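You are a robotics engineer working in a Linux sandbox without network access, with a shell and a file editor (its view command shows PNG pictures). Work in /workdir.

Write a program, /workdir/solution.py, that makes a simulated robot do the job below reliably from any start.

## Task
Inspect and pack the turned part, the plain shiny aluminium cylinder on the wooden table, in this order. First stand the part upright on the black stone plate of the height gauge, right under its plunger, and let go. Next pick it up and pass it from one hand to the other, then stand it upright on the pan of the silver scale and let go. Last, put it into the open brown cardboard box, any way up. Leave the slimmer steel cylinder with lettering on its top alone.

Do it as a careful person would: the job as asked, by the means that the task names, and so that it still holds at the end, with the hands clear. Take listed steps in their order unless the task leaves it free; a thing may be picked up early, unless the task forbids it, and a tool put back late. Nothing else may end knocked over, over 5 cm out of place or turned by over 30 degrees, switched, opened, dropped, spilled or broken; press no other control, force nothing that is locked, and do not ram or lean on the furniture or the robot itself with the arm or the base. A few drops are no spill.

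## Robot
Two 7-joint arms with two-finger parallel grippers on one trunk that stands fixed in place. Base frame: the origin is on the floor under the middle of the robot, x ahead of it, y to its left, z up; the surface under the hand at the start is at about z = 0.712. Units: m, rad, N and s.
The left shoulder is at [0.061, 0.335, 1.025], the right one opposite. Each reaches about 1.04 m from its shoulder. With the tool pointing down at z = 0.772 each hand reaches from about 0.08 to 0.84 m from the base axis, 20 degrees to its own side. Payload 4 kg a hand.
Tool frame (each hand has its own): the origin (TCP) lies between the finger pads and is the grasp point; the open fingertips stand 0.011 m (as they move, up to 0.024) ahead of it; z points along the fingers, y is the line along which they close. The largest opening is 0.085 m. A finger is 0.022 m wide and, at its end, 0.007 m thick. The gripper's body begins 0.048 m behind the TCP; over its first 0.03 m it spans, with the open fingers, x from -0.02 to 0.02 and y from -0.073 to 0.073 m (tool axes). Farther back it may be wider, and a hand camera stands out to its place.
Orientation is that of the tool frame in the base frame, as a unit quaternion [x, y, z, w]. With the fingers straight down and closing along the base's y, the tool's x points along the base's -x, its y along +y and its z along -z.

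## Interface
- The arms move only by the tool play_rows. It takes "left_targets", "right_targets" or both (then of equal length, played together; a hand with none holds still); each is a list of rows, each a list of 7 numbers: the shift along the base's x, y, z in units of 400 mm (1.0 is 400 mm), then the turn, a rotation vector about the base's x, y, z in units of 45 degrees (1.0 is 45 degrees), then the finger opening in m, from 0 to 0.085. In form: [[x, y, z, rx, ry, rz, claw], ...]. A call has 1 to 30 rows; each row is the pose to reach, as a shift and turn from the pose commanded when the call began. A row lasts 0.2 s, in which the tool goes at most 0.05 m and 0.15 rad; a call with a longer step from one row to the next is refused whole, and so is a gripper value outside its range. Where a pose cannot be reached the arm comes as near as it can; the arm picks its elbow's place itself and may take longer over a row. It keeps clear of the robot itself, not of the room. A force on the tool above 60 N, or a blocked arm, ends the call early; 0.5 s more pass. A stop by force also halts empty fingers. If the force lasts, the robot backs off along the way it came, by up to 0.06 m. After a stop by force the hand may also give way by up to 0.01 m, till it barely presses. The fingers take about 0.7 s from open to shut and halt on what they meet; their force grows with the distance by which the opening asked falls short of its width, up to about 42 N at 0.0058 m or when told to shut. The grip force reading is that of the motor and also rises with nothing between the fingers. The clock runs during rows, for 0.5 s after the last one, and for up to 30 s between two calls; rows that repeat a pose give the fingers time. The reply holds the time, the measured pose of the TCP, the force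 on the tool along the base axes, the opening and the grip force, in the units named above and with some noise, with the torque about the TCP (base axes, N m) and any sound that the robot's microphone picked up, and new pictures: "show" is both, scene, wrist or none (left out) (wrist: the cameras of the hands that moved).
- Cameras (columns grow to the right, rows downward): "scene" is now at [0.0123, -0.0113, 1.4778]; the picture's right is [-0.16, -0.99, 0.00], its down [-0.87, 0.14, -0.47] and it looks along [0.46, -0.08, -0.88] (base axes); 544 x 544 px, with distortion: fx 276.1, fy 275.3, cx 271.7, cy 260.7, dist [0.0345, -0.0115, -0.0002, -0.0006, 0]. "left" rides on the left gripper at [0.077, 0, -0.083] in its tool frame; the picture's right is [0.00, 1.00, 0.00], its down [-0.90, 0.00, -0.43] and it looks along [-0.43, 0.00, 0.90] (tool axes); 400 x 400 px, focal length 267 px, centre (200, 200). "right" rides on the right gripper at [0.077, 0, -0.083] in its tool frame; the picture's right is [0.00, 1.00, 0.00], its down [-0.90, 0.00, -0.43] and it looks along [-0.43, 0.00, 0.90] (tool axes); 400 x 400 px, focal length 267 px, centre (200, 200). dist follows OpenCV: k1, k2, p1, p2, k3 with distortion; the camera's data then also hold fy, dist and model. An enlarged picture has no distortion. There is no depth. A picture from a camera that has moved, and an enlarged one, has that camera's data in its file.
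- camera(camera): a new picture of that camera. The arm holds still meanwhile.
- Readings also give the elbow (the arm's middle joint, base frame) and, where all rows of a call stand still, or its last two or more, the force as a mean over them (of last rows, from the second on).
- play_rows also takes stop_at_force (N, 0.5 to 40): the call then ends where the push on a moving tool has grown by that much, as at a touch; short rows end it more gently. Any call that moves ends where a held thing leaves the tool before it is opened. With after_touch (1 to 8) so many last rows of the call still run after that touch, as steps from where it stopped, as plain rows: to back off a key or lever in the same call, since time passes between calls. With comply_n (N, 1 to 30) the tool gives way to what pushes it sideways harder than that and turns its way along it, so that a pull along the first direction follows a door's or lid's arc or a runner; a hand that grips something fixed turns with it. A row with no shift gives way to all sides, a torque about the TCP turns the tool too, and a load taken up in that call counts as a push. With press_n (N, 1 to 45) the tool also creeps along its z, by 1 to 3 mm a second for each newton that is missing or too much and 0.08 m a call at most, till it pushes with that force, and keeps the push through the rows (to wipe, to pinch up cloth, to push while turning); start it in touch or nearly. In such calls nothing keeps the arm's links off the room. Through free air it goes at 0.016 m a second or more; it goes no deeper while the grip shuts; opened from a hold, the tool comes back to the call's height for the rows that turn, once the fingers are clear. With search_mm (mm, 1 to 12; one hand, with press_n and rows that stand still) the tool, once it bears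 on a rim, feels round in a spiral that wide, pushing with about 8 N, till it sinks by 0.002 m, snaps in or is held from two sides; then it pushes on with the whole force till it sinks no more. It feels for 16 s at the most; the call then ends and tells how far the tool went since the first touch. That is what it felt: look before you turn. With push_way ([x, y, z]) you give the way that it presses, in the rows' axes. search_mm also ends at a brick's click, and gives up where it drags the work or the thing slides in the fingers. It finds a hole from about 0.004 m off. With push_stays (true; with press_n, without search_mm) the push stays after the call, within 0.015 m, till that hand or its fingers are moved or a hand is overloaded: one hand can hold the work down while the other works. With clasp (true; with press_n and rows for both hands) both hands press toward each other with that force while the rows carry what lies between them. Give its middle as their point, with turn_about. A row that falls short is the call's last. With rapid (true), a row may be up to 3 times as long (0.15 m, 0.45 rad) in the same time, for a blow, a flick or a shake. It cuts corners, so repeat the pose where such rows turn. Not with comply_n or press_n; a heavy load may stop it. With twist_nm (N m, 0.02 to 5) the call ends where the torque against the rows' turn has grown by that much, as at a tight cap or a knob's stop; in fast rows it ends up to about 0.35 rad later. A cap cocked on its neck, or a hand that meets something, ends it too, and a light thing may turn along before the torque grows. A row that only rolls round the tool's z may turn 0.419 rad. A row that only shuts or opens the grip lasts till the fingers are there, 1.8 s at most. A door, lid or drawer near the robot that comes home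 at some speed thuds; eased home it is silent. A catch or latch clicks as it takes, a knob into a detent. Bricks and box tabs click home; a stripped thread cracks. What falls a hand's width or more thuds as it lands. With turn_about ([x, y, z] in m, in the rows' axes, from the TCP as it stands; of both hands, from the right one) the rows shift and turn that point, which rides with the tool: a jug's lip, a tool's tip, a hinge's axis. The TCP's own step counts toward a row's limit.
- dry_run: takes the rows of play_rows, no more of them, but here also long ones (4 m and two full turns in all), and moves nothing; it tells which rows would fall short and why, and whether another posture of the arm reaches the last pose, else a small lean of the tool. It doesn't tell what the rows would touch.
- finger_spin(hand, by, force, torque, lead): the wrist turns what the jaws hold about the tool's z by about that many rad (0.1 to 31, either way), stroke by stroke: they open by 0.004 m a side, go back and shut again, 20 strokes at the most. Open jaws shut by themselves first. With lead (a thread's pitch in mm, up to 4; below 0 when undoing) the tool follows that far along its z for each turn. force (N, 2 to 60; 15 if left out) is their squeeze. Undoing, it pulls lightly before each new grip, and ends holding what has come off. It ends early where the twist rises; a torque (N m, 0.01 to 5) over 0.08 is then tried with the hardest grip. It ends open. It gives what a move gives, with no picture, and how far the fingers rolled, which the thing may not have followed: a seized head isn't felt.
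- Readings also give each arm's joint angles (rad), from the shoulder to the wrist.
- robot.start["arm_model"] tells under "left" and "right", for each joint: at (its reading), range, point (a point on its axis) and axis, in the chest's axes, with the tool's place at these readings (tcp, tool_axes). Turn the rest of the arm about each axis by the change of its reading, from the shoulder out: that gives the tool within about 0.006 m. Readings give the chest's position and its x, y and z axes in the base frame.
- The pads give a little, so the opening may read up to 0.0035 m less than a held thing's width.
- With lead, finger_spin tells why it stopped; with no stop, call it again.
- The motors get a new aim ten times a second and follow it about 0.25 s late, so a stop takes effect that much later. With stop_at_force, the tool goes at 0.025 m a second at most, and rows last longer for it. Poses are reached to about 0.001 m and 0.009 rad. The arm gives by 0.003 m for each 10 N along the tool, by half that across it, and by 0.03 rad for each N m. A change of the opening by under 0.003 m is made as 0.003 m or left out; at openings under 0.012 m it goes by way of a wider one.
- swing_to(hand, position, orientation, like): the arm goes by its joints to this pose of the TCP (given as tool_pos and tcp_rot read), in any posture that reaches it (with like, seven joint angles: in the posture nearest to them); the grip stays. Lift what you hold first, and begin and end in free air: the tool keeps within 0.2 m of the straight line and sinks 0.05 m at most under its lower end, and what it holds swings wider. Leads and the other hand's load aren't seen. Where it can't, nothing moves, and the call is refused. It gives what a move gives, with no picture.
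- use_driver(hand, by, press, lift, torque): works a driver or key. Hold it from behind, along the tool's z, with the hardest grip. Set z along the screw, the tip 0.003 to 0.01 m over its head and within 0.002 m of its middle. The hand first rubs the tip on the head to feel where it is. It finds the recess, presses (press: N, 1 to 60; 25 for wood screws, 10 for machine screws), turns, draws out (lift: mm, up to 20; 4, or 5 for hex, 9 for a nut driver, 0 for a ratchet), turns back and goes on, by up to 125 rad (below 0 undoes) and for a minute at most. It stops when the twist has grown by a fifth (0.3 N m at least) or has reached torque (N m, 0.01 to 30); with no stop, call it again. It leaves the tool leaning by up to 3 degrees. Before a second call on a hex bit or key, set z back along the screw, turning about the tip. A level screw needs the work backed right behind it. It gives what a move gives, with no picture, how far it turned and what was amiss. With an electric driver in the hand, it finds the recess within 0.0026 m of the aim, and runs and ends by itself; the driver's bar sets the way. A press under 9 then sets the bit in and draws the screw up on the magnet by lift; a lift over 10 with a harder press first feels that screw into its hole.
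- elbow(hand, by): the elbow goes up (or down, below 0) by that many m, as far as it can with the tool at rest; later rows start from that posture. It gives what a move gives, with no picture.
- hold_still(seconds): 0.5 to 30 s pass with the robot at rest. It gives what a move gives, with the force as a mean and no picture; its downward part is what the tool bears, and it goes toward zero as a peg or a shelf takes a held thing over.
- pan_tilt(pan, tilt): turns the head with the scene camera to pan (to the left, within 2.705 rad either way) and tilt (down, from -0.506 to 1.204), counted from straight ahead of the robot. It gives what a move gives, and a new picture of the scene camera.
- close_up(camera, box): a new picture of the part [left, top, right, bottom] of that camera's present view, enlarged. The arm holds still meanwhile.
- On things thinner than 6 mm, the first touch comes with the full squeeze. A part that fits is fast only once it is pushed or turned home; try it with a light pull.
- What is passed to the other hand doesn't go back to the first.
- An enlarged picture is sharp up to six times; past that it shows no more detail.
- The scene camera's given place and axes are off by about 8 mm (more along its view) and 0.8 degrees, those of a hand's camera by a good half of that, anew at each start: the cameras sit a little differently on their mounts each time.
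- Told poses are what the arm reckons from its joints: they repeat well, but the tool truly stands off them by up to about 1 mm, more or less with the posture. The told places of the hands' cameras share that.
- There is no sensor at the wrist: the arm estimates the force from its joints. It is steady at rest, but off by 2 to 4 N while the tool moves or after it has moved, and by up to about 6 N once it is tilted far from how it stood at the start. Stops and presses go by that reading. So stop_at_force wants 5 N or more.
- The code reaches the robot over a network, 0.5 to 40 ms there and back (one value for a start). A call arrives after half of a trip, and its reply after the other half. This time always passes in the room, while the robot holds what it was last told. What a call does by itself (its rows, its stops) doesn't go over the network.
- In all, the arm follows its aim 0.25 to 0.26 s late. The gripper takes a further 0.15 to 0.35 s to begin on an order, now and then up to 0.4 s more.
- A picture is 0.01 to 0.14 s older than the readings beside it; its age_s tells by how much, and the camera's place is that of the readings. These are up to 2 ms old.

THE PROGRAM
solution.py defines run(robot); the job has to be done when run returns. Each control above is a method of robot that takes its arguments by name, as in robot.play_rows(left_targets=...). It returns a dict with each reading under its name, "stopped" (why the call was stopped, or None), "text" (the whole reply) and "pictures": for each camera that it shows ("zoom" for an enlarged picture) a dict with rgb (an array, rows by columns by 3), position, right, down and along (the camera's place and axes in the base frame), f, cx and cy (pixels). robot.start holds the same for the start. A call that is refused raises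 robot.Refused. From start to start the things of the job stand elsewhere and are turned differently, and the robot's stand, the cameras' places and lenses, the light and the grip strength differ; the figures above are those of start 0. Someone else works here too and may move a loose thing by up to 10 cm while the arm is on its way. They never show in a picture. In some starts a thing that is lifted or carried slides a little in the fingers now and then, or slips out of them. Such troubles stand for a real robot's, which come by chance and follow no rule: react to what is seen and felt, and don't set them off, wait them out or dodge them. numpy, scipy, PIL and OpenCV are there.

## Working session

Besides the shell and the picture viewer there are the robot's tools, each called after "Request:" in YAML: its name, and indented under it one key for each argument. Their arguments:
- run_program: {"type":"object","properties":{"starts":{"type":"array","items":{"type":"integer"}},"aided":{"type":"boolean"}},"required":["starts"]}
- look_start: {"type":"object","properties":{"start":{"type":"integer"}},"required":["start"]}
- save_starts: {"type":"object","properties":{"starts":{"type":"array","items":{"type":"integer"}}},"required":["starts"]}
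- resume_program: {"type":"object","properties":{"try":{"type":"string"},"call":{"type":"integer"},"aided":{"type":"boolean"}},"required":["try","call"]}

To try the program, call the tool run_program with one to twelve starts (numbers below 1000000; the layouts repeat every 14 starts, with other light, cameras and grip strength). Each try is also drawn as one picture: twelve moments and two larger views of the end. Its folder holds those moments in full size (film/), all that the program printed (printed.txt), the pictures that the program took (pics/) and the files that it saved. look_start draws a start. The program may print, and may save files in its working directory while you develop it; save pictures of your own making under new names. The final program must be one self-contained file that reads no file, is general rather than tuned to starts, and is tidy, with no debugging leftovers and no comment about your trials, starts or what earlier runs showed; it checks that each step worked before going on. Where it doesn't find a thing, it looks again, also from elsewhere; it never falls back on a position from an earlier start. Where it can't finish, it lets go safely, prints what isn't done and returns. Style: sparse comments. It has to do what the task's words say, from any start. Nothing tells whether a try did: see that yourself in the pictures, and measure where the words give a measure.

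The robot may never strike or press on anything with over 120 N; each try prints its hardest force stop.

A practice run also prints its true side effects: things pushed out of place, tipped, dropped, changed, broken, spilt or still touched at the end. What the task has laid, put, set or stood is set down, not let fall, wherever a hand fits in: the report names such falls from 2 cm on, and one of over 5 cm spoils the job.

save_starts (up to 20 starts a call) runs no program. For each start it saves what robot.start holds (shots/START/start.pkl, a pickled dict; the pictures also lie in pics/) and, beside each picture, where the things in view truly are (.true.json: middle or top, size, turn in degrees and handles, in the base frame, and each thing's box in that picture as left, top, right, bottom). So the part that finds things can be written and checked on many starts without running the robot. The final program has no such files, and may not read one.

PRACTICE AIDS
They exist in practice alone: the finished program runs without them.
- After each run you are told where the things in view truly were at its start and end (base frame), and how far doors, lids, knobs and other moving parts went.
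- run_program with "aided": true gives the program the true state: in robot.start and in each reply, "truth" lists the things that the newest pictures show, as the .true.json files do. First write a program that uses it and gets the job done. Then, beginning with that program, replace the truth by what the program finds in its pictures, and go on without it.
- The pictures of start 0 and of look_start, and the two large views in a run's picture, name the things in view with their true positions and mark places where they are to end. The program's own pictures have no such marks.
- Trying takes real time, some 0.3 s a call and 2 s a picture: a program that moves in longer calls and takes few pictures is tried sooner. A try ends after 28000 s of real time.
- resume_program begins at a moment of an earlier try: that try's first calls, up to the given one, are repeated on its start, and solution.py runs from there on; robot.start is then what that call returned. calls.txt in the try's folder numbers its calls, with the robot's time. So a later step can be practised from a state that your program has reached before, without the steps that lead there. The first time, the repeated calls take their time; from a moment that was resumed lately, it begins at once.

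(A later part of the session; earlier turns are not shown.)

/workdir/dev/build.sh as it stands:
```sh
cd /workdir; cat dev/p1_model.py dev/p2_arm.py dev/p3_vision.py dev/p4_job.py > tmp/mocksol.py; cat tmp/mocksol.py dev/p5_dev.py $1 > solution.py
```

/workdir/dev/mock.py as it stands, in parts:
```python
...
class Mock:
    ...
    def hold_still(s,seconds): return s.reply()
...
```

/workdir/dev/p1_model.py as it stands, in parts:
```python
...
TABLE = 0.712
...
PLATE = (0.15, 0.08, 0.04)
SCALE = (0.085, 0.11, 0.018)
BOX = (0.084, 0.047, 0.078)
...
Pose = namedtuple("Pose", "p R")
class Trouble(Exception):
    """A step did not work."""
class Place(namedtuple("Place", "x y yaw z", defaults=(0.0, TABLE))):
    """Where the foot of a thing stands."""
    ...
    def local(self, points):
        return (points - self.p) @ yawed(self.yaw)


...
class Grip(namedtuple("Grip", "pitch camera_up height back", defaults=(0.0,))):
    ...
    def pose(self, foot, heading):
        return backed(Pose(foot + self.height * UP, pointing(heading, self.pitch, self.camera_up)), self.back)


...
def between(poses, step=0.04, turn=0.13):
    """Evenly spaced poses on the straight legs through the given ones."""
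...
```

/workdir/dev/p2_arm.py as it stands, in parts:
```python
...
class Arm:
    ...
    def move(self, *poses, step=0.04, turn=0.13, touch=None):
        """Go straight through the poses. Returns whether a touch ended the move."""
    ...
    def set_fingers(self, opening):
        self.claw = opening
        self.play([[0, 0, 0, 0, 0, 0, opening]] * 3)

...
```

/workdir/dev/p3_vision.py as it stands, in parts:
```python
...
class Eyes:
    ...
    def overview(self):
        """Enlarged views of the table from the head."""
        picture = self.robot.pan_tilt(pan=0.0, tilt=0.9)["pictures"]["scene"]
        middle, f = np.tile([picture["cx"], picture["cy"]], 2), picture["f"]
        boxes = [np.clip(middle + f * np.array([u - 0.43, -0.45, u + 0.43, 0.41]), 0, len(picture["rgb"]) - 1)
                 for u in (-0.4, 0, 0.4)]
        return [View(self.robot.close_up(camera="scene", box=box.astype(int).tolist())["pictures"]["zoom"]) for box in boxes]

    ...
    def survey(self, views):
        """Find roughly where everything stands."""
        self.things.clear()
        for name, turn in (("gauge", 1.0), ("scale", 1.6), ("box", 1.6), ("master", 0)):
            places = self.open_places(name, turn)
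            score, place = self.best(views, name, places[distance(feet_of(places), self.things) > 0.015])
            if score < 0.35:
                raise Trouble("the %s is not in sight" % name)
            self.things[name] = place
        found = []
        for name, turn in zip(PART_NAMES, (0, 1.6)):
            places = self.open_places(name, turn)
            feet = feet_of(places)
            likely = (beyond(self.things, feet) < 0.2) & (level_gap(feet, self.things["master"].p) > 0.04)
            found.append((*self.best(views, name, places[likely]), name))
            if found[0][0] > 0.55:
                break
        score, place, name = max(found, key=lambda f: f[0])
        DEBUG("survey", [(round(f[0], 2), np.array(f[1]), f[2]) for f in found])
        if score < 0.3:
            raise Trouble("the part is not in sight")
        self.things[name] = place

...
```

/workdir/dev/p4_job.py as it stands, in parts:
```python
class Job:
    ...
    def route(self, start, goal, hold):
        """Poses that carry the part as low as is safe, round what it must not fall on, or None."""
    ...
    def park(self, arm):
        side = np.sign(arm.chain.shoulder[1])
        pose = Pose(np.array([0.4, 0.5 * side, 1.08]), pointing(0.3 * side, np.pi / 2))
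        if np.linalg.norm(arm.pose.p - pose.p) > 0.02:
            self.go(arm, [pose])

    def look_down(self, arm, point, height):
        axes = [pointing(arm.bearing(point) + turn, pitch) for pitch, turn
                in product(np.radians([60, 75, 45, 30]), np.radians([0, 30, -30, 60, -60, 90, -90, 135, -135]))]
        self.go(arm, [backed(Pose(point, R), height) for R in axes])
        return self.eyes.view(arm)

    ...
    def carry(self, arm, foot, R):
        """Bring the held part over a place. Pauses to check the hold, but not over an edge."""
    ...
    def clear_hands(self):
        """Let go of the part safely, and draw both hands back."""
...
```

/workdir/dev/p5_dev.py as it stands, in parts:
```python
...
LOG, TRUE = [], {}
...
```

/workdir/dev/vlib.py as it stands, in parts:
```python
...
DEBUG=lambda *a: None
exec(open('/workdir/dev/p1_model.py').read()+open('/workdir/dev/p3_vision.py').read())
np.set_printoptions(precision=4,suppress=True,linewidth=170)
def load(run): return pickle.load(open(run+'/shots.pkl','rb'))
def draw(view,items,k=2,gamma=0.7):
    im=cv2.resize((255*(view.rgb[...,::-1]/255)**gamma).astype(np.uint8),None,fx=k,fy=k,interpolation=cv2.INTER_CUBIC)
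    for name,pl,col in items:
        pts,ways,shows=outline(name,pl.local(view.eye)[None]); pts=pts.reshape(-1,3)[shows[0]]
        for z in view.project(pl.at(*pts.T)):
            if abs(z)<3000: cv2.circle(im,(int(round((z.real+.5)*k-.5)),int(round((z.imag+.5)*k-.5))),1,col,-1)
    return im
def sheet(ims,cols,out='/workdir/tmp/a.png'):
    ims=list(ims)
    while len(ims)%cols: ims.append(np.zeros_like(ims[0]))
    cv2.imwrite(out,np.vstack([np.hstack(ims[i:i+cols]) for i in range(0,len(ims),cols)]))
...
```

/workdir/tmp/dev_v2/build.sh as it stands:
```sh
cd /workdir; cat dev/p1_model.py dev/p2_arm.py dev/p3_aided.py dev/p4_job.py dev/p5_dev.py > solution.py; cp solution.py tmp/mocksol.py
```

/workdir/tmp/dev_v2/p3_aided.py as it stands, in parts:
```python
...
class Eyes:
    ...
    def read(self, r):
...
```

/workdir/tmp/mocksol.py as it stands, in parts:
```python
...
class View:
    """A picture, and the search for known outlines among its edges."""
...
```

```bash
cd /workdir; grep -E "survey|measure (part|lying)|TROUBLE" runs/010_start8/log.txt | sed 's/  */ /g' | head -12 | cut -c1-200; cat > tmp/t.py <<'E'
exec(open('dev/vlib.py').read())
log=load('runs/010_start8')
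v=View(log[1]['pic']); T={k:Place(*x) for k,x in log[3]['things'].items()}; print(T)
a=draw(v,[('lying',T['lying'],(0,0,255))],3)[250:750,700:1200]
b=draw(v,[],3)[250:750,700:1200]; b=cv2.resize(np.repeat((np.abs(v.edges)*255).astype(np.uint8)[...,None],3,2),None,fx=3,fy=3)[250:750,700:1200]
v=View(log[7]['pic']); c=cv2.resize(draw(v,[('lying',Place(*log[8]['things'].get('lying',log[7]['things']['lying'])),(0,0,255))],1),(500,500))
sheet([a,b,c],3)
E
python3 tmp/t.py; for s in 3 4 10 12 14 16 17 18 20; do grep -E "survey|has moved|TROUBLE" runs/010_start$s/log.txt | sed 's/  */ /g; s/np.float64//g; s/array//g' | cut -c1-110; done
```

```text
survey [(np.float64(0.54), array([ 0.7345, -0.0835, 0. , 0.712 ]), 'part'), (np.float64(0.55), array([ 1.052 , -0.2182, 1.4 , 0.712 ]), 'lying')]
measure lying 0.5 [ 1.0546 -0.3139 1.3625 0.712 ]
TROUBLE no bare table near the part 67.4 59.0
survey [(np.float64(0.53), array([ 0.7345, -0.0835, 0. , 0.712 ]), 'part'), (np.float64(0.55), array([ 1.055, -0.219, 1.4 , 0.712]), 'lying')]
measure lying 0.5 [ 1.2076 -0.2392 4.6125 0.712 ]
TROUBLE no bare table near the part 121.5 113.2
survey [(np.float64(0.52), array([ 0.7345, -0.0835, 0. , 0.712 ]), 'part'), (np.float64(0.54), array([ 1.0205, 0.2625, -1.35 , 0.752 ]), 'lying')]
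measure lying 0.52 [ 0.9665 0.141 -2.9 0.712 ]
TROUBLE the left hand finds no grip on the part 184.8 169.5
survey [(np.float64(0.52), array([ 0.7345, -0.0835, 0. , 0.712 ]), 'part'), (np.float64(0.55), array([ 1.052 , -0.2182, 1.4 , 0.712 ]), 'lying')]
measure lying 0.48 [ 1.0554 -0.3139 1.35 0.712 ]
TROUBLE no bare table near the part 243.9 235.7
{'gauge': Place(x=np.float64(0.8575), y=np.float64(0.22875), yaw=np.float64(0.00625), z=np.float64(0.712)), 'scale': Place(x=np.float64(0.88125), y=np.float64(-0.171875), yaw=np.float64(0.0), z=np.float64(0.712)), 'box': Place(x=np.float64(0.44699999999999995), y=np.float64(-0.139), yaw=np.float64(0.14625), z=np.float64(0.712)), 'master': Place(x=np.float64(0.5365), y=np.float64(0.20650000000000002), yaw=np.float64(0.0), z=np.float64(0.712)), 'lying': Place(x=np.float64(1.052), y=np.float64(-0.21825), yaw=np.float64(1.4000000000000001), z=np.float64(0.712))}
survey [((0.71), ([0.3865, 0.0495, 0. , 0.712 ]), 'part')]
has moved scale 0.34 0.34 [-0.0037 0.0034 0. ]
has moved box 0.37 0.37 [-0.003 0.001 0. ]
survey [((0.76), ([ 0.4265, -0.073 , 0. , 0.712 ]), 'part')]
has moved scale 0.29 0.29 [ 0.0025 -0.0022 0. ]
has moved box 0.32 0.32 [0.0012 0.0015 0. ]
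survey [((0.77), ([ 0.395, -0.086, 0. , 0.712]), 'part')]
TROUBLE the part has slid in the left hand 76.5 49.9
survey [((0.74), ([0.473 , 0.0285, 0. , 0.712 ]), 'part')]
has moved scale 0.32 0.32 [-0.0009 -0.0009 0. ]
has moved box 0.32 0.32 [ 0.0018 -0.0008 0. ]
survey [((0.79), ([ 0.517, -0.085, 0. , 0.712]), 'part')]
has moved scale 0.33 0.34 [0.0019 0.0003 0. ]
has moved box 0.39 0.39 [-0.0003 0.002 0. ]
survey [((0.67), ([0.3745, 0.1195, 0. , 0.712 ]), 'part')]
has moved scale 0.4 0.4 [ 0.0016 -0.0038 0. ]
has moved box 0.36 0.36 [0.0008 0.0013 0. ]
survey [((0.72), ([0.389 , 0.1025, 0. , 0.712 ]), 'part')]
has moved scale 0.44 0.44 [0.0025 0.0059 0. ]
has moved box 0.34 0.24 [0.0048 0.0072 0. ]
survey [((0.69), ([0.3835, 0.0765, 0. , 0.712 ]), 'part')]
TROUBLE the part has slid in the left hand 142.8 141.2
survey [((0.76), ([0.601, 0.244, 0. , 0.752]), 'part')]
has moved scale 0.46 0.46 [0.0056 0.0044 0. ]
has moved box 0.38 0.38 [0.0002 0.0037 0. ]
survey [((0.73), ([ 0.4045, -0.067 , 0. , 0.712 ]), 'part')]
TROUBLE the part has slid in the left hand 150.5 149.0
survey [((0.77), ([0.5545, 0.229 , 0. , 0.752 ]), 'part')]
has moved scale 0.45 0.45 [0.0047 0.0022 0. ]
TROUBLE the part slipped out of the right hand 306.3 323.9
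survey [((0.71), ([ 0.5905, -0.23 , 0. , 0.73 ]), 'part')]
has moved box 0.32 0.32 [0.0002 0.0015 0. ]
survey [((0.69), ([0.5625, 0.094 , 0. , 0.712 ]), 'part')]
has moved scale 0.32 0.32 [0.0038 0.0009 0. ]
has moved box 0.31 0.26 [0.0117 0.002 0. ]
```

View /workdir/tmp/a.png

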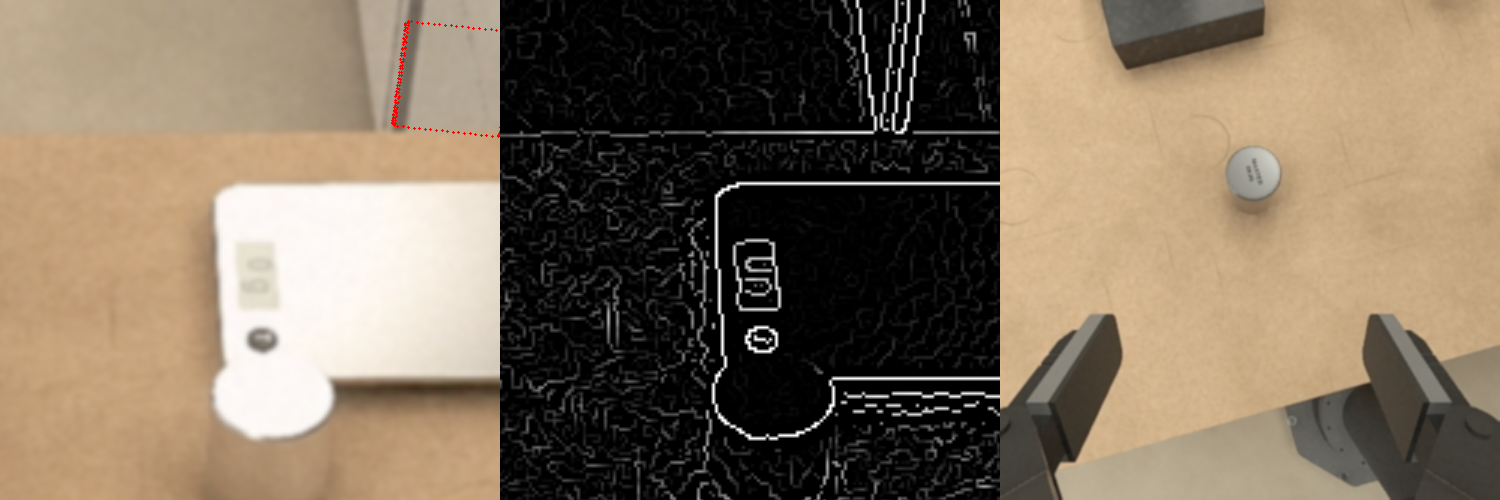

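```bash
cd /workdir; cat > dev/sab1.py <<'E'

class Stop(BaseException): pass
def edge_depth(job,name,foot):
    size={'gauge':PLATE,'scale':SCALE,'box':BOX}[name]; q=job.things[name].local(foot)
    return min(size[0]-abs(q[0]),size[1]-abs(q[1]))
def hook(job):
    g=np.random.default_rng(int(abs(job.left.pose.p@[1e4,3e4,7e4])+job.robot.start['pictures']['scene']['f']*10)); carry=job.carry
    plan=[('gauge',-0.008),('gauge',-0.02),('scale',-0.008),('box',-0.01),('box',0.01),('box',-0.025)]
    todo=[plan[i] for i in g.permutation(6)[:3]]
    def sab(arm,foot,R):
        hold=arm.hold; route=between(job.route(arm.pose,Pose(foot-R@hold,R),hold),0.004)
        for name,depth in list(todo):
            d=np.array([edge_depth(job,name,p.p+p.R@hold) for p in route])-depth
            k=np.nonzero(np.sign(d[1:])!=np.sign(d[:-1]))[0]
            if len(k):
                todo.remove((name,depth)); arm.move(*route[:k[0]+1:6],route[k[0]],step=0.03); at=arm.foot
                arm.hold=None; arm.set_fingers(0.075); job.robot.hold_still(seconds=2); arm.lost_at=at
                job.clear_hands(); job.park(job.left); job.park(job.right); job.eyes.overview()
                print('DROP',name,depth,arm.hand,'at',at,'->',np.array(TRUE['part']),TRUE['tilt'])
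                if TRUE['tilt'][0]>5:
                    p=TRUE['part']; job.things['part']=Place(p.x,p.y)
                    for a in (job.left,job.right):
                        for h in (0.24,0.14):
                            with suppress(Trouble): job.look_down(a,np.array([p.x,p.y,TABLE+0.04]),h)
                        job.park(a)
                    raise Stop
                raise Trouble('dropped on purpose')
        return carry(arm,foot,R)
    job.carry=sab
_run2=run
def run(robot):
    try: _run2(robot)
    except Stop: pass
E
python3 - <<'E'
s=open('/workdir/dev/p3_vision.py').read()
s=s.replace("if found[0][0] > 0.55:","if found[0][0] > 0.45:")
open('/workdir/dev/p3_vision.py','w').write(s)
E
sh dev/build.sh dev/sab1.py
```

```text
(no output)
```

Request:
run_program:
  starts: [0,1,2,5,6,7,8,9,11,13]
  aided: true

```text
start 0: the program ran to its end; ended at 135 s after 62 calls; force stops 0; side effects: none; picture: runs/011_start0/film.png
truly, at the start (base frame, m): turned aluminium part middle [0.387, 0.115, 0.746], turned 160.0 degrees; measuring spot top [0.65, 0.32, 0.752], turned 180.0 degrees; bench scale pan top [0.635, -0.098, 0.73], turned 180.0 degrees; small shipping box middle [0.371, -0.329, 0.751], turned -114.0 degrees; bench scale middle [0.635, -0.08, 0.721], turned 180.0 degrees; bench scale tare button middle [0.58, 0.006, 0.731], slid to -0.0 (shut 0.0, open 0.002); steel setting master middle [0.295, 0.3, 0.746], turned 180.0 degrees; height gauge middle [0.615, 0.32, 0.832], turned 180.0 degrees
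truly, at the end (base frame, m): turned aluminium part middle [0.393, 0.315, 0.745], turned -93.0 degrees; measuring spot top [0.65, 0.32, 0.752], turned 180.0 degrees; bench scale pan top [0.635, -0.098, 0.73], turned 180.0 degrees; small shipping box middle [0.371, -0.329, 0.751], turned -114.0 degrees; steel setting master middle [0.295, 0.3, 0.746], turned 180.0 degrees; height gauge middle [0.615, 0.32, 0.832], turned 180.0 degrees
truly, parts that move: bench scale tare button slides from 0 (shut) to 2 (open) mm: -0 at the start, -0 to -0 on the way, -0 at the end; zero button slides from 0 (shut) to 4 (open) mm: -0 at the start, -0 to -0 on the way, -0 at the end; gauge plunger slides from 0 (shut) to 10 (open) mm: -0 at the start, -0 to -0 on the way, -0 at the end
DROP gauge -0.02 left at [0.4431 0.2702 0.7706] -> [0.393  0.315  1.5184 0.709 ] (90,)

start 1: the program ran to its end; ended at 123 s after 61 calls; force stops 0; side effects: none; picture: runs/011_start1/film.png
truly, at the start (base frame, m): turned aluminium part middle [0.603, -0.043, 0.746], turned -99.0 degrees; measuring spot top [0.755, 0.305, 0.752], turned 180.0 degrees; bench scale pan top [0.74, -0.113, 0.73], turned 180.0 degrees; small shipping box middle [0.402, -0.347, 0.751], turned -90.0 degrees; steel setting master middle [0.4, 0.285, 0.746], turned 180.0 degrees; bench scale tare button middle [0.685, -0.009, 0.731], slid to -0.0 (shut 0.0, open 0.002)
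truly, at the end (base frame, m): turned aluminium part middle [0.65, 0.157, 0.745], turned 179.0 degrees; measuring spot top [0.755, 0.305, 0.752], turned 180.0 degrees; bench scale pan top [0.74, -0.113, 0.73], turned 180.0 degrees; small shipping box middle [0.402, -0.347, 0.751], turned -90.0 degrees; steel setting master middle [0.4, 0.285, 0.746], turned 180.0 degrees
truly, parts that move: bench scale tare button slides from 0 (shut) to 2 (open) mm: -0 at the start, -0 to -0 on the way, -0 at the end; zero button slides from 0 (shut) to 4 (open) mm: -0 at the start, -0 to -0 on the way, -0 at the end; gauge plunger slides from 0 (shut) to 10 (open) mm: -0 at the start, -0 to -0 on the way, -0 at the end
DROP gauge -0.008 left at [0.6302 0.2153 0.7698] -> [ 0.65    0.157  -0.0175  0.699 ] (90,)

start 2: the program ran to its end; ended at 131 s after 61 calls; force stops 0; side effects: none; picture: runs/011_start2/film.png
truly, at the start (base frame, m): turned aluminium part middle [0.389, 0.088, 0.746], turned 89.0 degrees; measuring spot top [0.705, 0.206, 0.752], turned 180.0 degrees; bench scale pan top [0.69, -0.212, 0.73], turned 180.0 degrees; small shipping box middle [0.325, -0.085, 0.751], turned 141.0 degrees; zero button middle [0.692, 0.218, 0.89], slid to -0.0 (shut 0.0, open 0.004); steel setting master middle [0.35, 0.186, 0.746], turned 180.0 degrees; gauge plunger middle [0.71, 0.206, 0.831], slid to -0.0 (shut 0.0, open 0.01); height gauge middle [0.67, 0.206, 0.832], turned 180.0 degrees; bench scale tare button middle [0.635, -0.108, 0.731], slid to -0.0 (shut 0.0, open 0.002)
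truly, at the end (base frame, m): turned aluminium part middle [0.45, 0.168, 0.745], turned 90.0 degrees; measuring spot top [0.705, 0.206, 0.752], turned 180.0 degrees; bench scale pan top [0.69, -0.212, 0.73], turned 180.0 degrees; small shipping box middle [0.325, -0.085, 0.751], turned 141.0 degrees
truly, parts that move: zero button slides from 0 (shut) to 4 (open) mm: -0 at the start, -0 to -0 on the way, -0 at the end; gauge plunger slides from 0 (shut) to 10 (open) mm: -0 at the start, -0 to -0 on the way, -0 at the end; bench scale tare button slides from 0 (shut) to 2 (open) mm: -0 at the start, -0 to -0 on the way, -0 at the end
DROP gauge -0.008 left at [0.5092 0.1592 0.7692] -> [ 0.45    0.168  -1.5708  0.704 ] (90,)

start 5: the program ran to its end; ended at 117 s after 61 calls; force stops 0; side effects: none; picture: runs/011_start5/film.png
truly, at the start (base frame, m): turned aluminium part middle [0.555, 0.156, 0.746], turned 138.0 degrees; measuring spot top [0.855, 0.374, 0.752], turned 180.0 degrees; bench scale pan top [0.84, -0.044, 0.73], turned 180.0 degrees; small shipping box middle [0.446, -0.223, 0.751], turned -128.0 degrees; steel setting master middle [0.5, 0.354, 0.746], turned 180.0 degrees; bench scale tare button middle [0.785, 0.06, 0.731], slid to -0.0 (shut 0.0, open 0.002); gauge plunger middle [0.86, 0.374, 0.831], slid to -0.0 (shut 0.0, open 0.01); height gauge middle [0.82, 0.374, 0.832], turned 180.0 degrees
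truly, at the end (base frame, m): turned aluminium part middle [0.63, 0.223, 0.745], turned 151.0 degrees; measuring spot top [0.855, 0.374, 0.752], turned 180.0 degrees; bench scale pan top [0.84, -0.044, 0.73], turned 180.0 degrees; small shipping box middle [0.446, -0.223, 0.751], turned -128.0 degrees; steel setting master middle [0.5, 0.354, 0.746], turned 180.0 degrees
truly, parts that move: bench scale tare button slides from 0 (shut) to 2 (open) mm: -0 at the start, -0 to -0 on the way, -0 at the end; gauge plunger slides from 0 (shut) to 10 (open) mm: -0 at the start, -0 to -0 on the way, -0 at the end; zero button slides from 0 (shut) to 4 (open) mm: -0 at the start, -0 to -0 on the way, -0 at the end
DROP gauge -0.008 left at [0.6621 0.2819 0.7696] -> [ 0.63    0.223  -0.5061  0.702 ] (90,)

start 6: the program ran to its end; ended at 122 s after 61 calls; force stops 0; side effects: none; picture: runs/011_start6/film.png
truly, at the start (base frame, m): turned aluminium part middle [0.562, 0.087, 0.746], turned -179.0 degrees; measuring spot top [0.705, 0.288, 0.752], turned 180.0 degrees; bench scale pan top [0.69, -0.13, 0.73], turned 180.0 degrees; small shipping box middle [0.398, -0.386, 0.751], turned -76.0 degrees; steel setting master middle [0.35, 0.268, 0.746], turned 180.0 degrees; bench scale tare button middle [0.635, -0.026, 0.731], slid to -0.0 (shut 0.0, open 0.002); height gauge middle [0.67, 0.288, 0.832], turned 180.0 degrees
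truly, at the end (base frame, m): turned aluminium part middle [0.591, 0.141, 0.745], turned 180.0 degrees; measuring spot top [0.705, 0.288, 0.752], turned 180.0 degrees; bench scale pan top [0.69, -0.13, 0.73], turned 180.0 degrees; small shipping box middle [0.398, -0.386, 0.751], turned -76.0 degrees; steel setting master middle [0.35, 0.268, 0.746], turned 180.0 degrees
truly, parts that move: bench scale tare button slides from 0 (shut) to 2 (open) mm: -0 at the start, -0 to -0 on the way, -0 at the end; zero button slides from 0 (shut) to 4 (open) mm: -0 at the start, -0 to -0 on the way, -0 at the end; gauge plunger slides from 0 (shut) to 10 (open) mm: -0 at the start, -0 to -0 on the way, -0 at the end
DROP gauge -0.02 left at [0.5756 0.1875 0.7692] -> [0.591 0.141 0.    0.702] (90,)

start 7: the program ran to its end; ended at 124 s after 61 calls; force stops 0; side effects: none; picture: runs/011_start7/film.png
truly, at the start (base frame, m): turned aluminium part middle [0.497, -0.051, 0.746], turned -179.0 degrees; measuring spot top [0.724, 0.12, 0.752], turned 180.0 degrees; bench scale pan top [0.709, -0.298, 0.73], turned 180.0 degrees; small shipping box middle [0.383, -0.327, 0.751], turned 91.0 degrees; steel setting master middle [0.369, 0.1, 0.746], turned 180.0 degrees; zero button middle [0.711, 0.132, 0.89], slid to -0.0 (shut 0.0, open 0.004); gauge plunger middle [0.729, 0.12, 0.831], slid to -0.0 (shut 0.0, open 0.01); bench scale middle [0.709, -0.28, 0.721], turned 180.0 degrees; bench scale tare button middle [0.654, -0.194, 0.731], slid to -0.0 (shut 0.0, open 0.002); height gauge middle [0.689, 0.12, 0.832], turned 180.0 degrees
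truly, at the end (base frame, m): turned aluminium part middle [0.623, -0.029, 0.745], turned -178.0 degrees; measuring spot top [0.724, 0.12, 0.752], turned 180.0 degrees; bench scale pan top [0.709, -0.298, 0.73], turned 180.0 degrees; small shipping box middle [0.383, -0.327, 0.751], turned 91.0 degrees
truly, parts that move: zero button slides from 0 (shut) to 4 (open) mm: -0 at the start, -0 to -0 on the way, -0 at the end; gauge plunger slides from 0 (shut) to 10 (open) mm: -0 at the start, -0 to -0 on the way, -0 at the end; bench scale tare button slides from 0 (shut) to 2 (open) mm: -0 at the start, -0 to -0 on the way, -0 at the end
DROP gauge -0.008 left at [0.6058 0.0277 0.77  ] -> [ 0.623  -0.029   0.0349  0.706 ] (90,)

start 8: the program ran to its end; ended at 213 s after 128 calls; force stops 0; side effects: none; picture: runs/011_start8/film.png
truly, at the start (base frame, m): turned aluminium part middle [0.726, -0.092, 0.746], turned -146.0 degrees; measuring spot top [0.887, 0.22, 0.752], turned 180.0 degrees; bench scale pan top [0.872, -0.198, 0.73], turned 180.0 degrees; small shipping box middle [0.441, -0.146, 0.751], turned -172.0 degrees; steel setting master middle [0.532, 0.2, 0.746], turned 180.0 degrees
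truly, at the end (base frame, m): turned aluminium part middle [0.715, -0.159, 0.745], turned 92.0 degrees; measuring spot top [0.887, 0.22, 0.752], turned 180.0 degrees; bench scale pan top [0.872, -0.198, 0.73], turned 180.0 degrees; small shipping box middle [0.441, -0.146, 0.751], turned -172.0 degrees
truly, parts that move: bench scale tare button slides from 0 (shut) to 2 (open) mm: -0 at the start, -0 to -0 on the way, -0 at the end; gauge plunger slides from 0 (shut) to 10 (open) mm: -0 at the start, -0 to 0.8 on the way, -0 at the end; zero button slides from 0 (shut) to 4 (open) mm: -0 at the start, -0 to -0 on the way, -0 at the end
DROP scale -0.008 right at [ 0.7755 -0.1744  0.7516] -> [ 0.715  -0.159  -1.5359  0.702 ] (90,)

start 9: the program ran to its end; ended at 119 s after 60 calls; force stops 0; side effects: none; picture: runs/011_start9/film.png
truly, at the start (base frame, m): turned aluminium part middle [0.389, -0.009, 0.746], turned 121.0 degrees; measuring spot top [0.755, 0.098, 0.752], turned -180.0 degrees; bench scale pan top [0.74, -0.32, 0.73], turned 180.0 degrees; small shipping box middle [0.445, -0.276, 0.751], turned -63.0 degrees; steel setting master middle [0.4, 0.078, 0.746], turned 180.0 degrees; zero button middle [0.742, 0.11, 0.89], slid to -0.0 (shut 0.0, open 0.004); bench scale tare button middle [0.685, -0.216, 0.731], slid to -0.0 (shut 0.0, open 0.002); gauge plunger middle [0.76, 0.098, 0.831], slid to -0.0 (shut 0.0, open 0.01); bench scale middle [0.74, -0.302, 0.721], turned 180.0 degrees; height gauge middle [0.72, 0.098, 0.832], turned -180.0 degrees
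truly, at the end (base frame, m): turned aluminium part middle [0.498, 0.092, 0.745], turned 90.0 degrees; measuring spot top [0.755, 0.098, 0.752], turned 180.0 degrees; bench scale pan top [0.74, -0.32, 0.73], turned 180.0 degrees; small shipping box middle [0.445, -0.276, 0.751], turned -63.0 degrees
truly, parts that move: zero button slides from 0 (shut) to 4 (open) mm: -0 at the start, -0 to -0 on the way, -0 at the end; bench scale tare button slides from 0 (shut) to 2 (open) mm: -0 at the start, -0 to -0 on the way, -0 at the end; gauge plunger slides from 0 (shut) to 10 (open) mm: -0 at the start, -0 to -0 on the way, -0 at the end
DROP gauge -0.008 left at [0.5587 0.0648 0.7688] -> [ 0.498   0.092  -1.5708  0.699 ] (90,)

start 11: the program ran to its end; ended at 122 s after 63 calls; force stops 0; side effects: none; picture: runs/011_start11/film.png
truly, at the start (base frame, m): turned aluminium part middle [0.691, 0.118, 0.746], turned 179.0 degrees; measuring spot top [0.805, 0.252, 0.752], turned 180.0 degrees; bench scale pan top [0.79, -0.166, 0.73], turned 180.0 degrees; small shipping box middle [0.495, -0.216, 0.751], turned 173.0 degrees; steel setting master middle [0.45, 0.232, 0.746], turned 180.0 degrees; bench scale tare button middle [0.735, -0.062, 0.731], slid to -0.0 (shut 0.0, open 0.002); bench scale middle [0.79, -0.148, 0.721], turned 180.0 degrees; zero button middle [0.792, 0.264, 0.89], slid to -0.0 (shut 0.0, open 0.004)
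truly, at the end (base frame, m): turned aluminium part middle [0.692, 0.102, 0.745], turned 180.0 degrees; measuring spot top [0.805, 0.252, 0.752], turned 180.0 degrees; bench scale pan top [0.79, -0.166, 0.73], turned 180.0 degrees; small shipping box middle [0.495, -0.216, 0.751], turned 173.0 degrees; steel setting master middle [0.45, 0.232, 0.746], turned 180.0 degrees
truly, parts that move: bench scale tare button slides from 0 (shut) to 2 (open) mm: -0 at the start, -0 to -0 on the way, -0 at the end; zero button slides from 0 (shut) to 4 (open) mm: -0 at the start, -0 to -0 on the way, -0 at the end; gauge plunger slides from 0 (shut) to 10 (open) mm: -0 at the start, -0 to -0 on the way, -0 at the end
DROP gauge -0.008 left at [0.692  0.1634 0.7701] -> [0.692 0.102 0.    0.709] (90,)

start 13: the program ran to its end; ended at 126 s after 61 calls; force stops 0; side effects: part was dropped, not set down; picture: runs/011_start13/film.png
truly, at the start (base frame, m): turned aluminium part middle [0.45, -0.044, 0.746], turned -140.0 degrees; measuring spot top [0.717, 0.22, 0.752], turned 180.0 degrees; bench scale pan top [0.702, -0.198, 0.73], turned 180.0 degrees; small shipping box middle [0.307, -0.445, 0.751], turned 81.0 degrees; steel setting master middle [0.362, 0.2, 0.746], turned 180.0 degrees; bench scale tare button middle [0.647, -0.094, 0.731], slid to -0.0 (shut 0.0, open 0.002); height gauge middle [0.682, 0.22, 0.832], turned 180.0 degrees; bench scale middle [0.702, -0.18, 0.721], turned 180.0 degrees
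truly, at the end (base frame, m): turned aluminium part middle [0.61, 0.07, 0.745], turned -177.0 degrees; measuring spot top [0.717, 0.22, 0.752], turned 180.0 degrees; bench scale pan top [0.702, -0.198, 0.73], turned 180.0 degrees; small shipping box middle [0.307, -0.445, 0.751], turned 81.0 degrees
truly, parts that move: bench scale tare button slides from 0 (shut) to 2 (open) mm: -0 at the start, -0 to -0 on the way, -0 at the end; zero button slides from 0 (shut) to 4 (open) mm: -0 at the start, -0 to -0 on the way, -0 at the end; gauge plunger slides from 0 (shut) to 10 (open) mm: -0 at the start, -0 to -0 on the way, -0 at the end
DROP gauge -0.02 left at [0.5881 0.1192 0.7696] -> [0.61   0.07   0.0524 0.711 ] (90,)
```

```bash
cd /workdir; ls dev runs | head -100; cat dev/build.sh; wc -l dev/*.py; cat dev/p1_model.py
```

```text
dev:
base.py
brief.py
build.sh
ex1.py
ex2.py
kin.py
meas.py
mock.py
mont.py
p1_model.py
p2_arm.py
p3_aided.py
p3_vision.py
p4_job.py
p5_dev.py
sab1.py
sheet.py
t1.py
t2.py
vlib.py

runs:
002_start1
003_start0
004_start0
005_start0
006_start0
007_start0
008_start1
008_start10
008_start11
008_start13
008_start2
008_start3
008_start4
008_start5
008_start6
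008_start7
008_start8
008_start9
009_start10
009_start11
009_start13
009_start14
009_start15
009_start19
009_start2
009_start3
009_start4
009_start7
009_start8
009_start9
010_start10
010_start12
010_start14
010_start16
010_start17
010_start18
010_start20
010_start3
010_start4
010_start8
011_start0
011_start1
011_start11
011_start13
011_start2
011_start5
011_start6
011_start7
011_start8
011_start9
cd /workdir; cat dev/p1_model.py dev/p2_arm.py dev/p3_vision.py dev/p4_job.py > tmp/mocksol.py; cat tmp/mocksol.py dev/p5_dev.py $1 > solution.py
   48 dev/base.py
   12 dev/brief.py
   28 dev/ex1.py
   24 dev/ex2.py
   32 dev/kin.py
    6 dev/meas.py
   82 dev/mock.py
    9 dev/mont.py
  277 dev/p1_model.py
  114 dev/p2_arm.py
   52 dev/p3_aided.py
  248 dev/p3_vision.py
  468 dev/p4_job.py
   38 dev/p5_dev.py
   33 dev/sab1.py
    9 dev/sheet.py
    8 dev/t1.py
   12 dev/t2.py
   24 dev/vlib.py
 1524 total
"""Gauge, hand over, weigh and pack the turned aluminium part."""
from collections import namedtuple
from contextlib import suppress
from itertools import product

import cv2
import numpy as np
from scipy.ndimage import gaussian_filter, map_coordinates, maximum_filter1d, minimum_filter1d
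from scipy.spatial import ConvexHull
from scipy.spatial.transform import Rotation

# Sizes in m. The gauge's own x runs from its free end to its column; the scale's keys lie at its +y.
TABLE = 0.712
PART_R, PART_H, CHAMFER = 0.0325, 0.068, 0.0016
MASTER_R = 0.025
PLATE = (0.15, 0.08, 0.04)
SCALE = (0.085, 0.11, 0.018)
BOX = (0.084, 0.047, 0.078)
BOX_FLOOR = 0.004
UNDER_PLUNGER = (0.0375, 0.0)
PLATE_REST = (-0.08, 0.0)
PAN = (0.0, -0.018)
TARE_KEY = (-0.055, 0.086)

PART_NAMES = ("part", "lying")
OPEN = 0.085
TRIES = 10
HANDOVER_HEIGHT = 0.064
UP = np.array([0.0, 0.0, 1.0])
RING = np.array([(np.cos(a), np.sin(a), 0) for a in np.arange(12) * np.pi / 6])

# Each solid: x, y, half length, half width, corner radius, foot and top over the thing's foot.
SOLIDS = {
    "part": [(0, 0, PART_R, PART_R, PART_R, 0, PART_H)],
    "lying": [(0, 0, PART_H / 2, PART_R, 0, 0, 2 * PART_R)],
    "master": [(0, 0, MASTER_R, MASTER_R, MASTER_R, 0, PART_H)],
    "scale": [(0, 0, SCALE[0], SCALE[1], 0.02, 0, SCALE[2] + 0.002)],
    "gauge": [(0, 0, PLATE[0], PLATE[1], 0, 0, PLATE[2]),
              (0.038, 0, 0.019, 0.031, 0.005, 0.158, 0.228),
              (0.083, 0, 0.054, 0.02, 0, 0.137, 0.161),
              (0.115, 0, 0.014, 0.014, 0.014, 0, 0.24),
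              (0.115, 0, 0.023, 0.023, 0.023, 0, 0.05)],
    "box": [(s * (BOX[0] - 0.002), 0, 0.002, BOX[1], 0, 0, BOX[2]) for s in (-1, 1)]
           + [(0, s * (BOX[1] - 0.002), BOX[0], 0.002, 0, 0, BOX[2]) for s in (-1, 1)],
}

Pose = namedtuple("Pose", "p R")


class Trouble(Exception):
    """A step did not work."""


class Place(namedtuple("Place", "x y yaw z", defaults=(0.0, TABLE))):
    """Where the foot of a thing stands."""

    @property
    def p(self):
        return np.array([self.x, self.y, self.z])

    def at(self, x, y, z=0.0):
        c, s = np.cos(self.yaw), np.sin(self.yaw)
        return np.stack(np.broadcast_arrays(self.x + c * x - s * y, self.y + s * x + c * y, self.z + z), -1)

    def local(self, points):
        return (points - self.p) @ yawed(self.yaw)


def yawed(angle):
    c, s = np.cos(angle), np.sin(angle)
    return np.array([[c, -s, 0], [s, c, 0], [0, 0, 1]])


def turned(rotvec):
    return Rotation.from_rotvec(rotvec).as_matrix()


def turn_between(a, b):
    return Rotation.from_matrix(b @ a.T).as_rotvec()


def wrapped(angle):
    return (angle + np.pi) % (2 * np.pi) - np.pi


def level_gap(a, b):
    return np.linalg.norm((a - b)[..., :2], axis=-1)


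def pointing(heading, pitch, camera_up=True):
    """Tool axes for fingers that point along a heading, pitched down, and close level."""
    z = np.array([np.cos(pitch), 0, -np.sin(pitch)])
    y = np.array([0.0, -1.0 if camera_up else 1.0, 0.0])
    return yawed(heading) @ np.column_stack([np.cross(y, z), y, z])


class Grip(namedtuple("Grip", "pitch camera_up height back", defaults=(0.0,))):
    """A way to hold the standing part."""

    def pose(self, foot, heading):
        return backed(Pose(foot + self.height * UP, pointing(heading, self.pitch, self.camera_up)), self.back)


SIDE_GRIP = Grip(np.radians(22), True, 0.024, 0.003)


def backed(pose, by):
    return Pose(pose.p - by * pose.R[:, 2], pose.R)


def raised(pose, by):
    return Pose(pose.p + by * UP, pose.R)


def between(poses, step=0.04, turn=0.13):
    """Evenly spaced poses on the straight legs through the given ones."""
    out = [poses[0]]
    for a, b in zip(poses, poses[1:]):
        shift, spin = b.p - a.p, turn_between(a.R, b.R)
        n = int(max(1, np.ceil(np.linalg.norm(shift) / step), np.ceil(np.linalg.norm(spin) / turn)))
        out += [Pose(a.p + shift * i / n, turned(spin * i / n) @ a.R) for i in range(1, n + 1)]
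    return out


def hand_balls(opening):
    """Balls (x, y, z, radius in tool axes) that cover a hand."""
    w = opening / 2
    balls = [(0, 0, z, r) for z, r in ((-0.068, 0.02), (-0.09, 0.022), (-0.135, 0.041), (-0.17, 0.042),
                                       (-0.21, 0.047), (-0.26, 0.047), (-0.31, 0.05))]
    balls += [(0.09, 0, -0.104, 0.02), (0.06, 0, -0.12, 0.012), (0.062, 0, -0.16, 0.02)]
    for s in (-1, 1):
        balls += [(x, s * (w + 0.004), z, 0.005) for x in (-0.006, 0.006) for z in (0.012, 0.0)]
        balls += [(0, s * (w + 0.006), -0.016, 0.011), (0, s * (w + 0.012), -0.035, 0.015),
                  (0, s * 0.035, -0.06, 0.02), (0, s * 0.035, -0.09, 0.02), (0.062, s * 0.03, -0.16, 0.02)]
        balls += [(0, s * 0.059, z, 0.015) for z in (-0.05, -0.07, -0.09)]
        balls += [(-0.044, s * 0.008, z, 0.012) for z in (-0.1, -0.116)]
    return np.array(balls)


def distance(points, things):
    """How far each point is from the nearest of the things."""
    nearest = np.full(points.shape[:-1], 9.0)
    for name, place in things.items():
        q = place.local(points)
        for x, y, a, b, r, foot, top in SOLIDS[name]:
            dx, dy = np.abs(q[..., 0] - x) - a + r, np.abs(q[..., 1] - y) - b + r
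            side = np.hypot(np.maximum(dx, 0), np.maximum(dy, 0)) + np.minimum(np.maximum(dx, dy), 0) - r
            over = np.maximum(foot - q[..., 2], q[..., 2] - top)
            gap = np.hypot(np.maximum(side, 0), np.maximum(over, 0)) + np.minimum(np.maximum(side, over), 0)
            nearest = np.minimum(nearest, gap)
    return nearest


def ground(things, points):
    """The height of what a part would stand on at these points."""
    level = np.full(np.shape(points)[:-1], TABLE)
    for name, size, top in (("gauge", PLATE, PLATE[2]), ("scale", SCALE, SCALE[2]), ("box", BOX, BOX_FLOOR)):
        if name in things:
            inside = (np.abs(things[name].local(points)[..., :2]) < size[:2]).all(-1)
            level = np.where(inside, TABLE + top, level)
    return level[()]


def beyond(things, points):
    """How far points lie outside the stretch between the things, which is sure to be table."""
    corners = [things[name].at(x * size[0], y * size[1])[:2] for x, y in product((-1, 1), repeat=2)
               for name, size in (("gauge", PLATE), ("scale", SCALE), ("box", BOX), ("master", (0.02, 0.02)))]
    sides = ConvexHull(corners).equations
    return np.maximum(0, (points[..., :2] @ sides[:, :2].T + sides[:, 2]).max(-1))


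def part_room(feet, things):
    """The room between the things and a part with its foot at each of these points."""
    body = np.vstack([PART_R * RING + z * UP for z in (0, PART_H / 2, PART_H)] + [0.5 * PART_R * RING, 0 * UP])
    return distance(feet[..., None, :] + body, things).min(-1)


def hand_room(poses, things, opening, lifts=0.0):
    """The room between a hand at each of the poses and the things or the table."""
    balls = hand_balls(opening)
    points = np.array([pose.p + balls[:, :3] @ pose.R.T for pose in poses]) + np.asarray(lifts)[..., None, None] * UP
    return (np.minimum(distance(points, things), points[..., 2] - TABLE) - balls[:, 3]).min(-1)


def clearance(poses, things, opening=OPEN):
    return hand_room(poses, things, opening).min()


class Chain:
    """The joints of one arm."""

    def __init__(self, model, chest):
        self.at, self.limits = np.array(model["at"]), np.array(model["range"])
        self.points = np.array(model["point"]) + chest
        self.axes = np.array([a / np.linalg.norm(a) for a in model["axis"]])
        self.cross = [np.cross(np.eye(3), a) for a in self.axes]
        axes = Rotation.from_matrix(np.array(model["tool_axes"]).T).as_matrix()
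        self.tool = Pose(np.array(model["tcp"]) + chest, axes)
        straight, points, axes = self.forward(np.zeros(7))
        self.shoulder, self.straight = points[1], straight.R
        self.lengths = np.diff([points[1, 2], points[3, 2], points[5, 2], straight.p[2]])
        self.signs = np.sign(axes[:, 1] + axes[:, 2])

    def forward(self, q):
        R, t, points, axes = np.eye(3), np.zeros(3), [], []
        for by, point, axis, k in zip(q - self.at, self.points, self.axes, self.cross):
            points.append(R @ point + t)
            axes.append(R @ axis)
            R = R @ (np.eye(3) + np.sin(by) * k + (1 - np.cos(by)) * k @ k)
            t = points[-1] - R @ point
        return Pose(R @ self.tool.p + t, R @ self.tool.R), np.array(points), np.array(axes)

    def solve(self, q, goal):
        """The posture next to q that reaches the goal, or None."""
        for _ in range(12):
            pose, points, axes = self.forward(q)
            miss = np.r_[goal.p - pose.p, 0.3 * turn_between(pose.R, goal.R)]
            if np.linalg.norm(miss) < 5e-4:
                return q
            J = np.hstack([np.cross(axes, pose.p - points), 0.3 * axes]).T
            step = J.T @ np.linalg.solve(J @ J.T + 1e-4 * np.eye(6), miss)
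            q = q + step * min(1, 0.3 / np.abs(step).max())
        return None

    def reaches(self, pose):
        return 0.29 < np.linalg.norm(backed(pose, self.lengths[2]).p - self.shoulder) < 0.70

    def postures(self, pose):
        """Postures for a pose, with the elbow up or out."""
        upper, fore, hand = self.lengths
        span = backed(pose, hand).p - self.shoulder
        far = np.linalg.norm(span)
        if not abs(upper - fore) < far < upper + fore:
            return
        way = span / far
        side = np.cross(UP, way) / np.hypot(*way[:2])
        lean = np.arccos((upper ** 2 + far ** 2 - fore ** 2) / (2 * upper * far))
        for swivel in np.sign(self.shoulder[1]) * np.array([0.45, 0.8, 0.1]):
            out = np.cos(swivel) * np.cross(way, side) + np.sin(swivel) * side
            u = np.cos(lean) * way + np.sin(lean) * out
            f = (span - upper * u) / fore
            hinge = np.cross(u, f) / np.linalg.norm(np.cross(u, f))
            arm = Rotation.from_matrix(np.column_stack([np.cross(hinge, u), hinge, u])).as_euler("ZYZ")
            forearm = np.column_stack([np.cross(hinge, f), hinge, f])
            wrist = Rotation.from_matrix(forearm.T @ pose.R @ self.straight.T).as_euler("ZYZ")
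            for joints in (wrist, wrist * [1, -1, 1] + [np.pi, 0, np.pi]):
                q = self.solve(wrapped(np.r_[arm, np.arccos(u @ f), joints] * self.signs), pose)
                if q is not None:
                    yield q

    def follow(self, q, poses):
        """The postures along a path, or None where a joint would come near its stop."""
        track = []
        for pose in between(poses, 0.06, 0.2):
            q = self.solve(q, pose)
            if q is None or np.minimum(q - self.limits[:, 0], self.limits[:, 1] - q).min() < 0.12:
                return None
            track.append(q)
        return track

    def link_room(self, track, things):
        joints = np.array([self.forward(q)[1] for q in track])
        points = np.concatenate([joints[:, 3] + s * (joints[:, 5] - joints[:, 3]) for s in np.linspace(0, 1, 5)])
        return np.minimum(distance(points, things), points[:, 2] - TABLE).min() - 0.055

    def can_follow(self, q, poses, things):
        track = self.follow(q, poses)
        return bool(track) and self.link_room(track, things) > 0.03

    def posture_for(self, poses, things):
        """A posture at the first pose from which the arm can follow all the others, or None."""
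        if not all(self.reaches(pose) for pose in poses):
            return None
        for q in sorted(self.postures(poses[0]), key=lambda q: abs(q[4]) > 1.9):
            if self.can_follow(q, poses, things):
                return q
        return None
```

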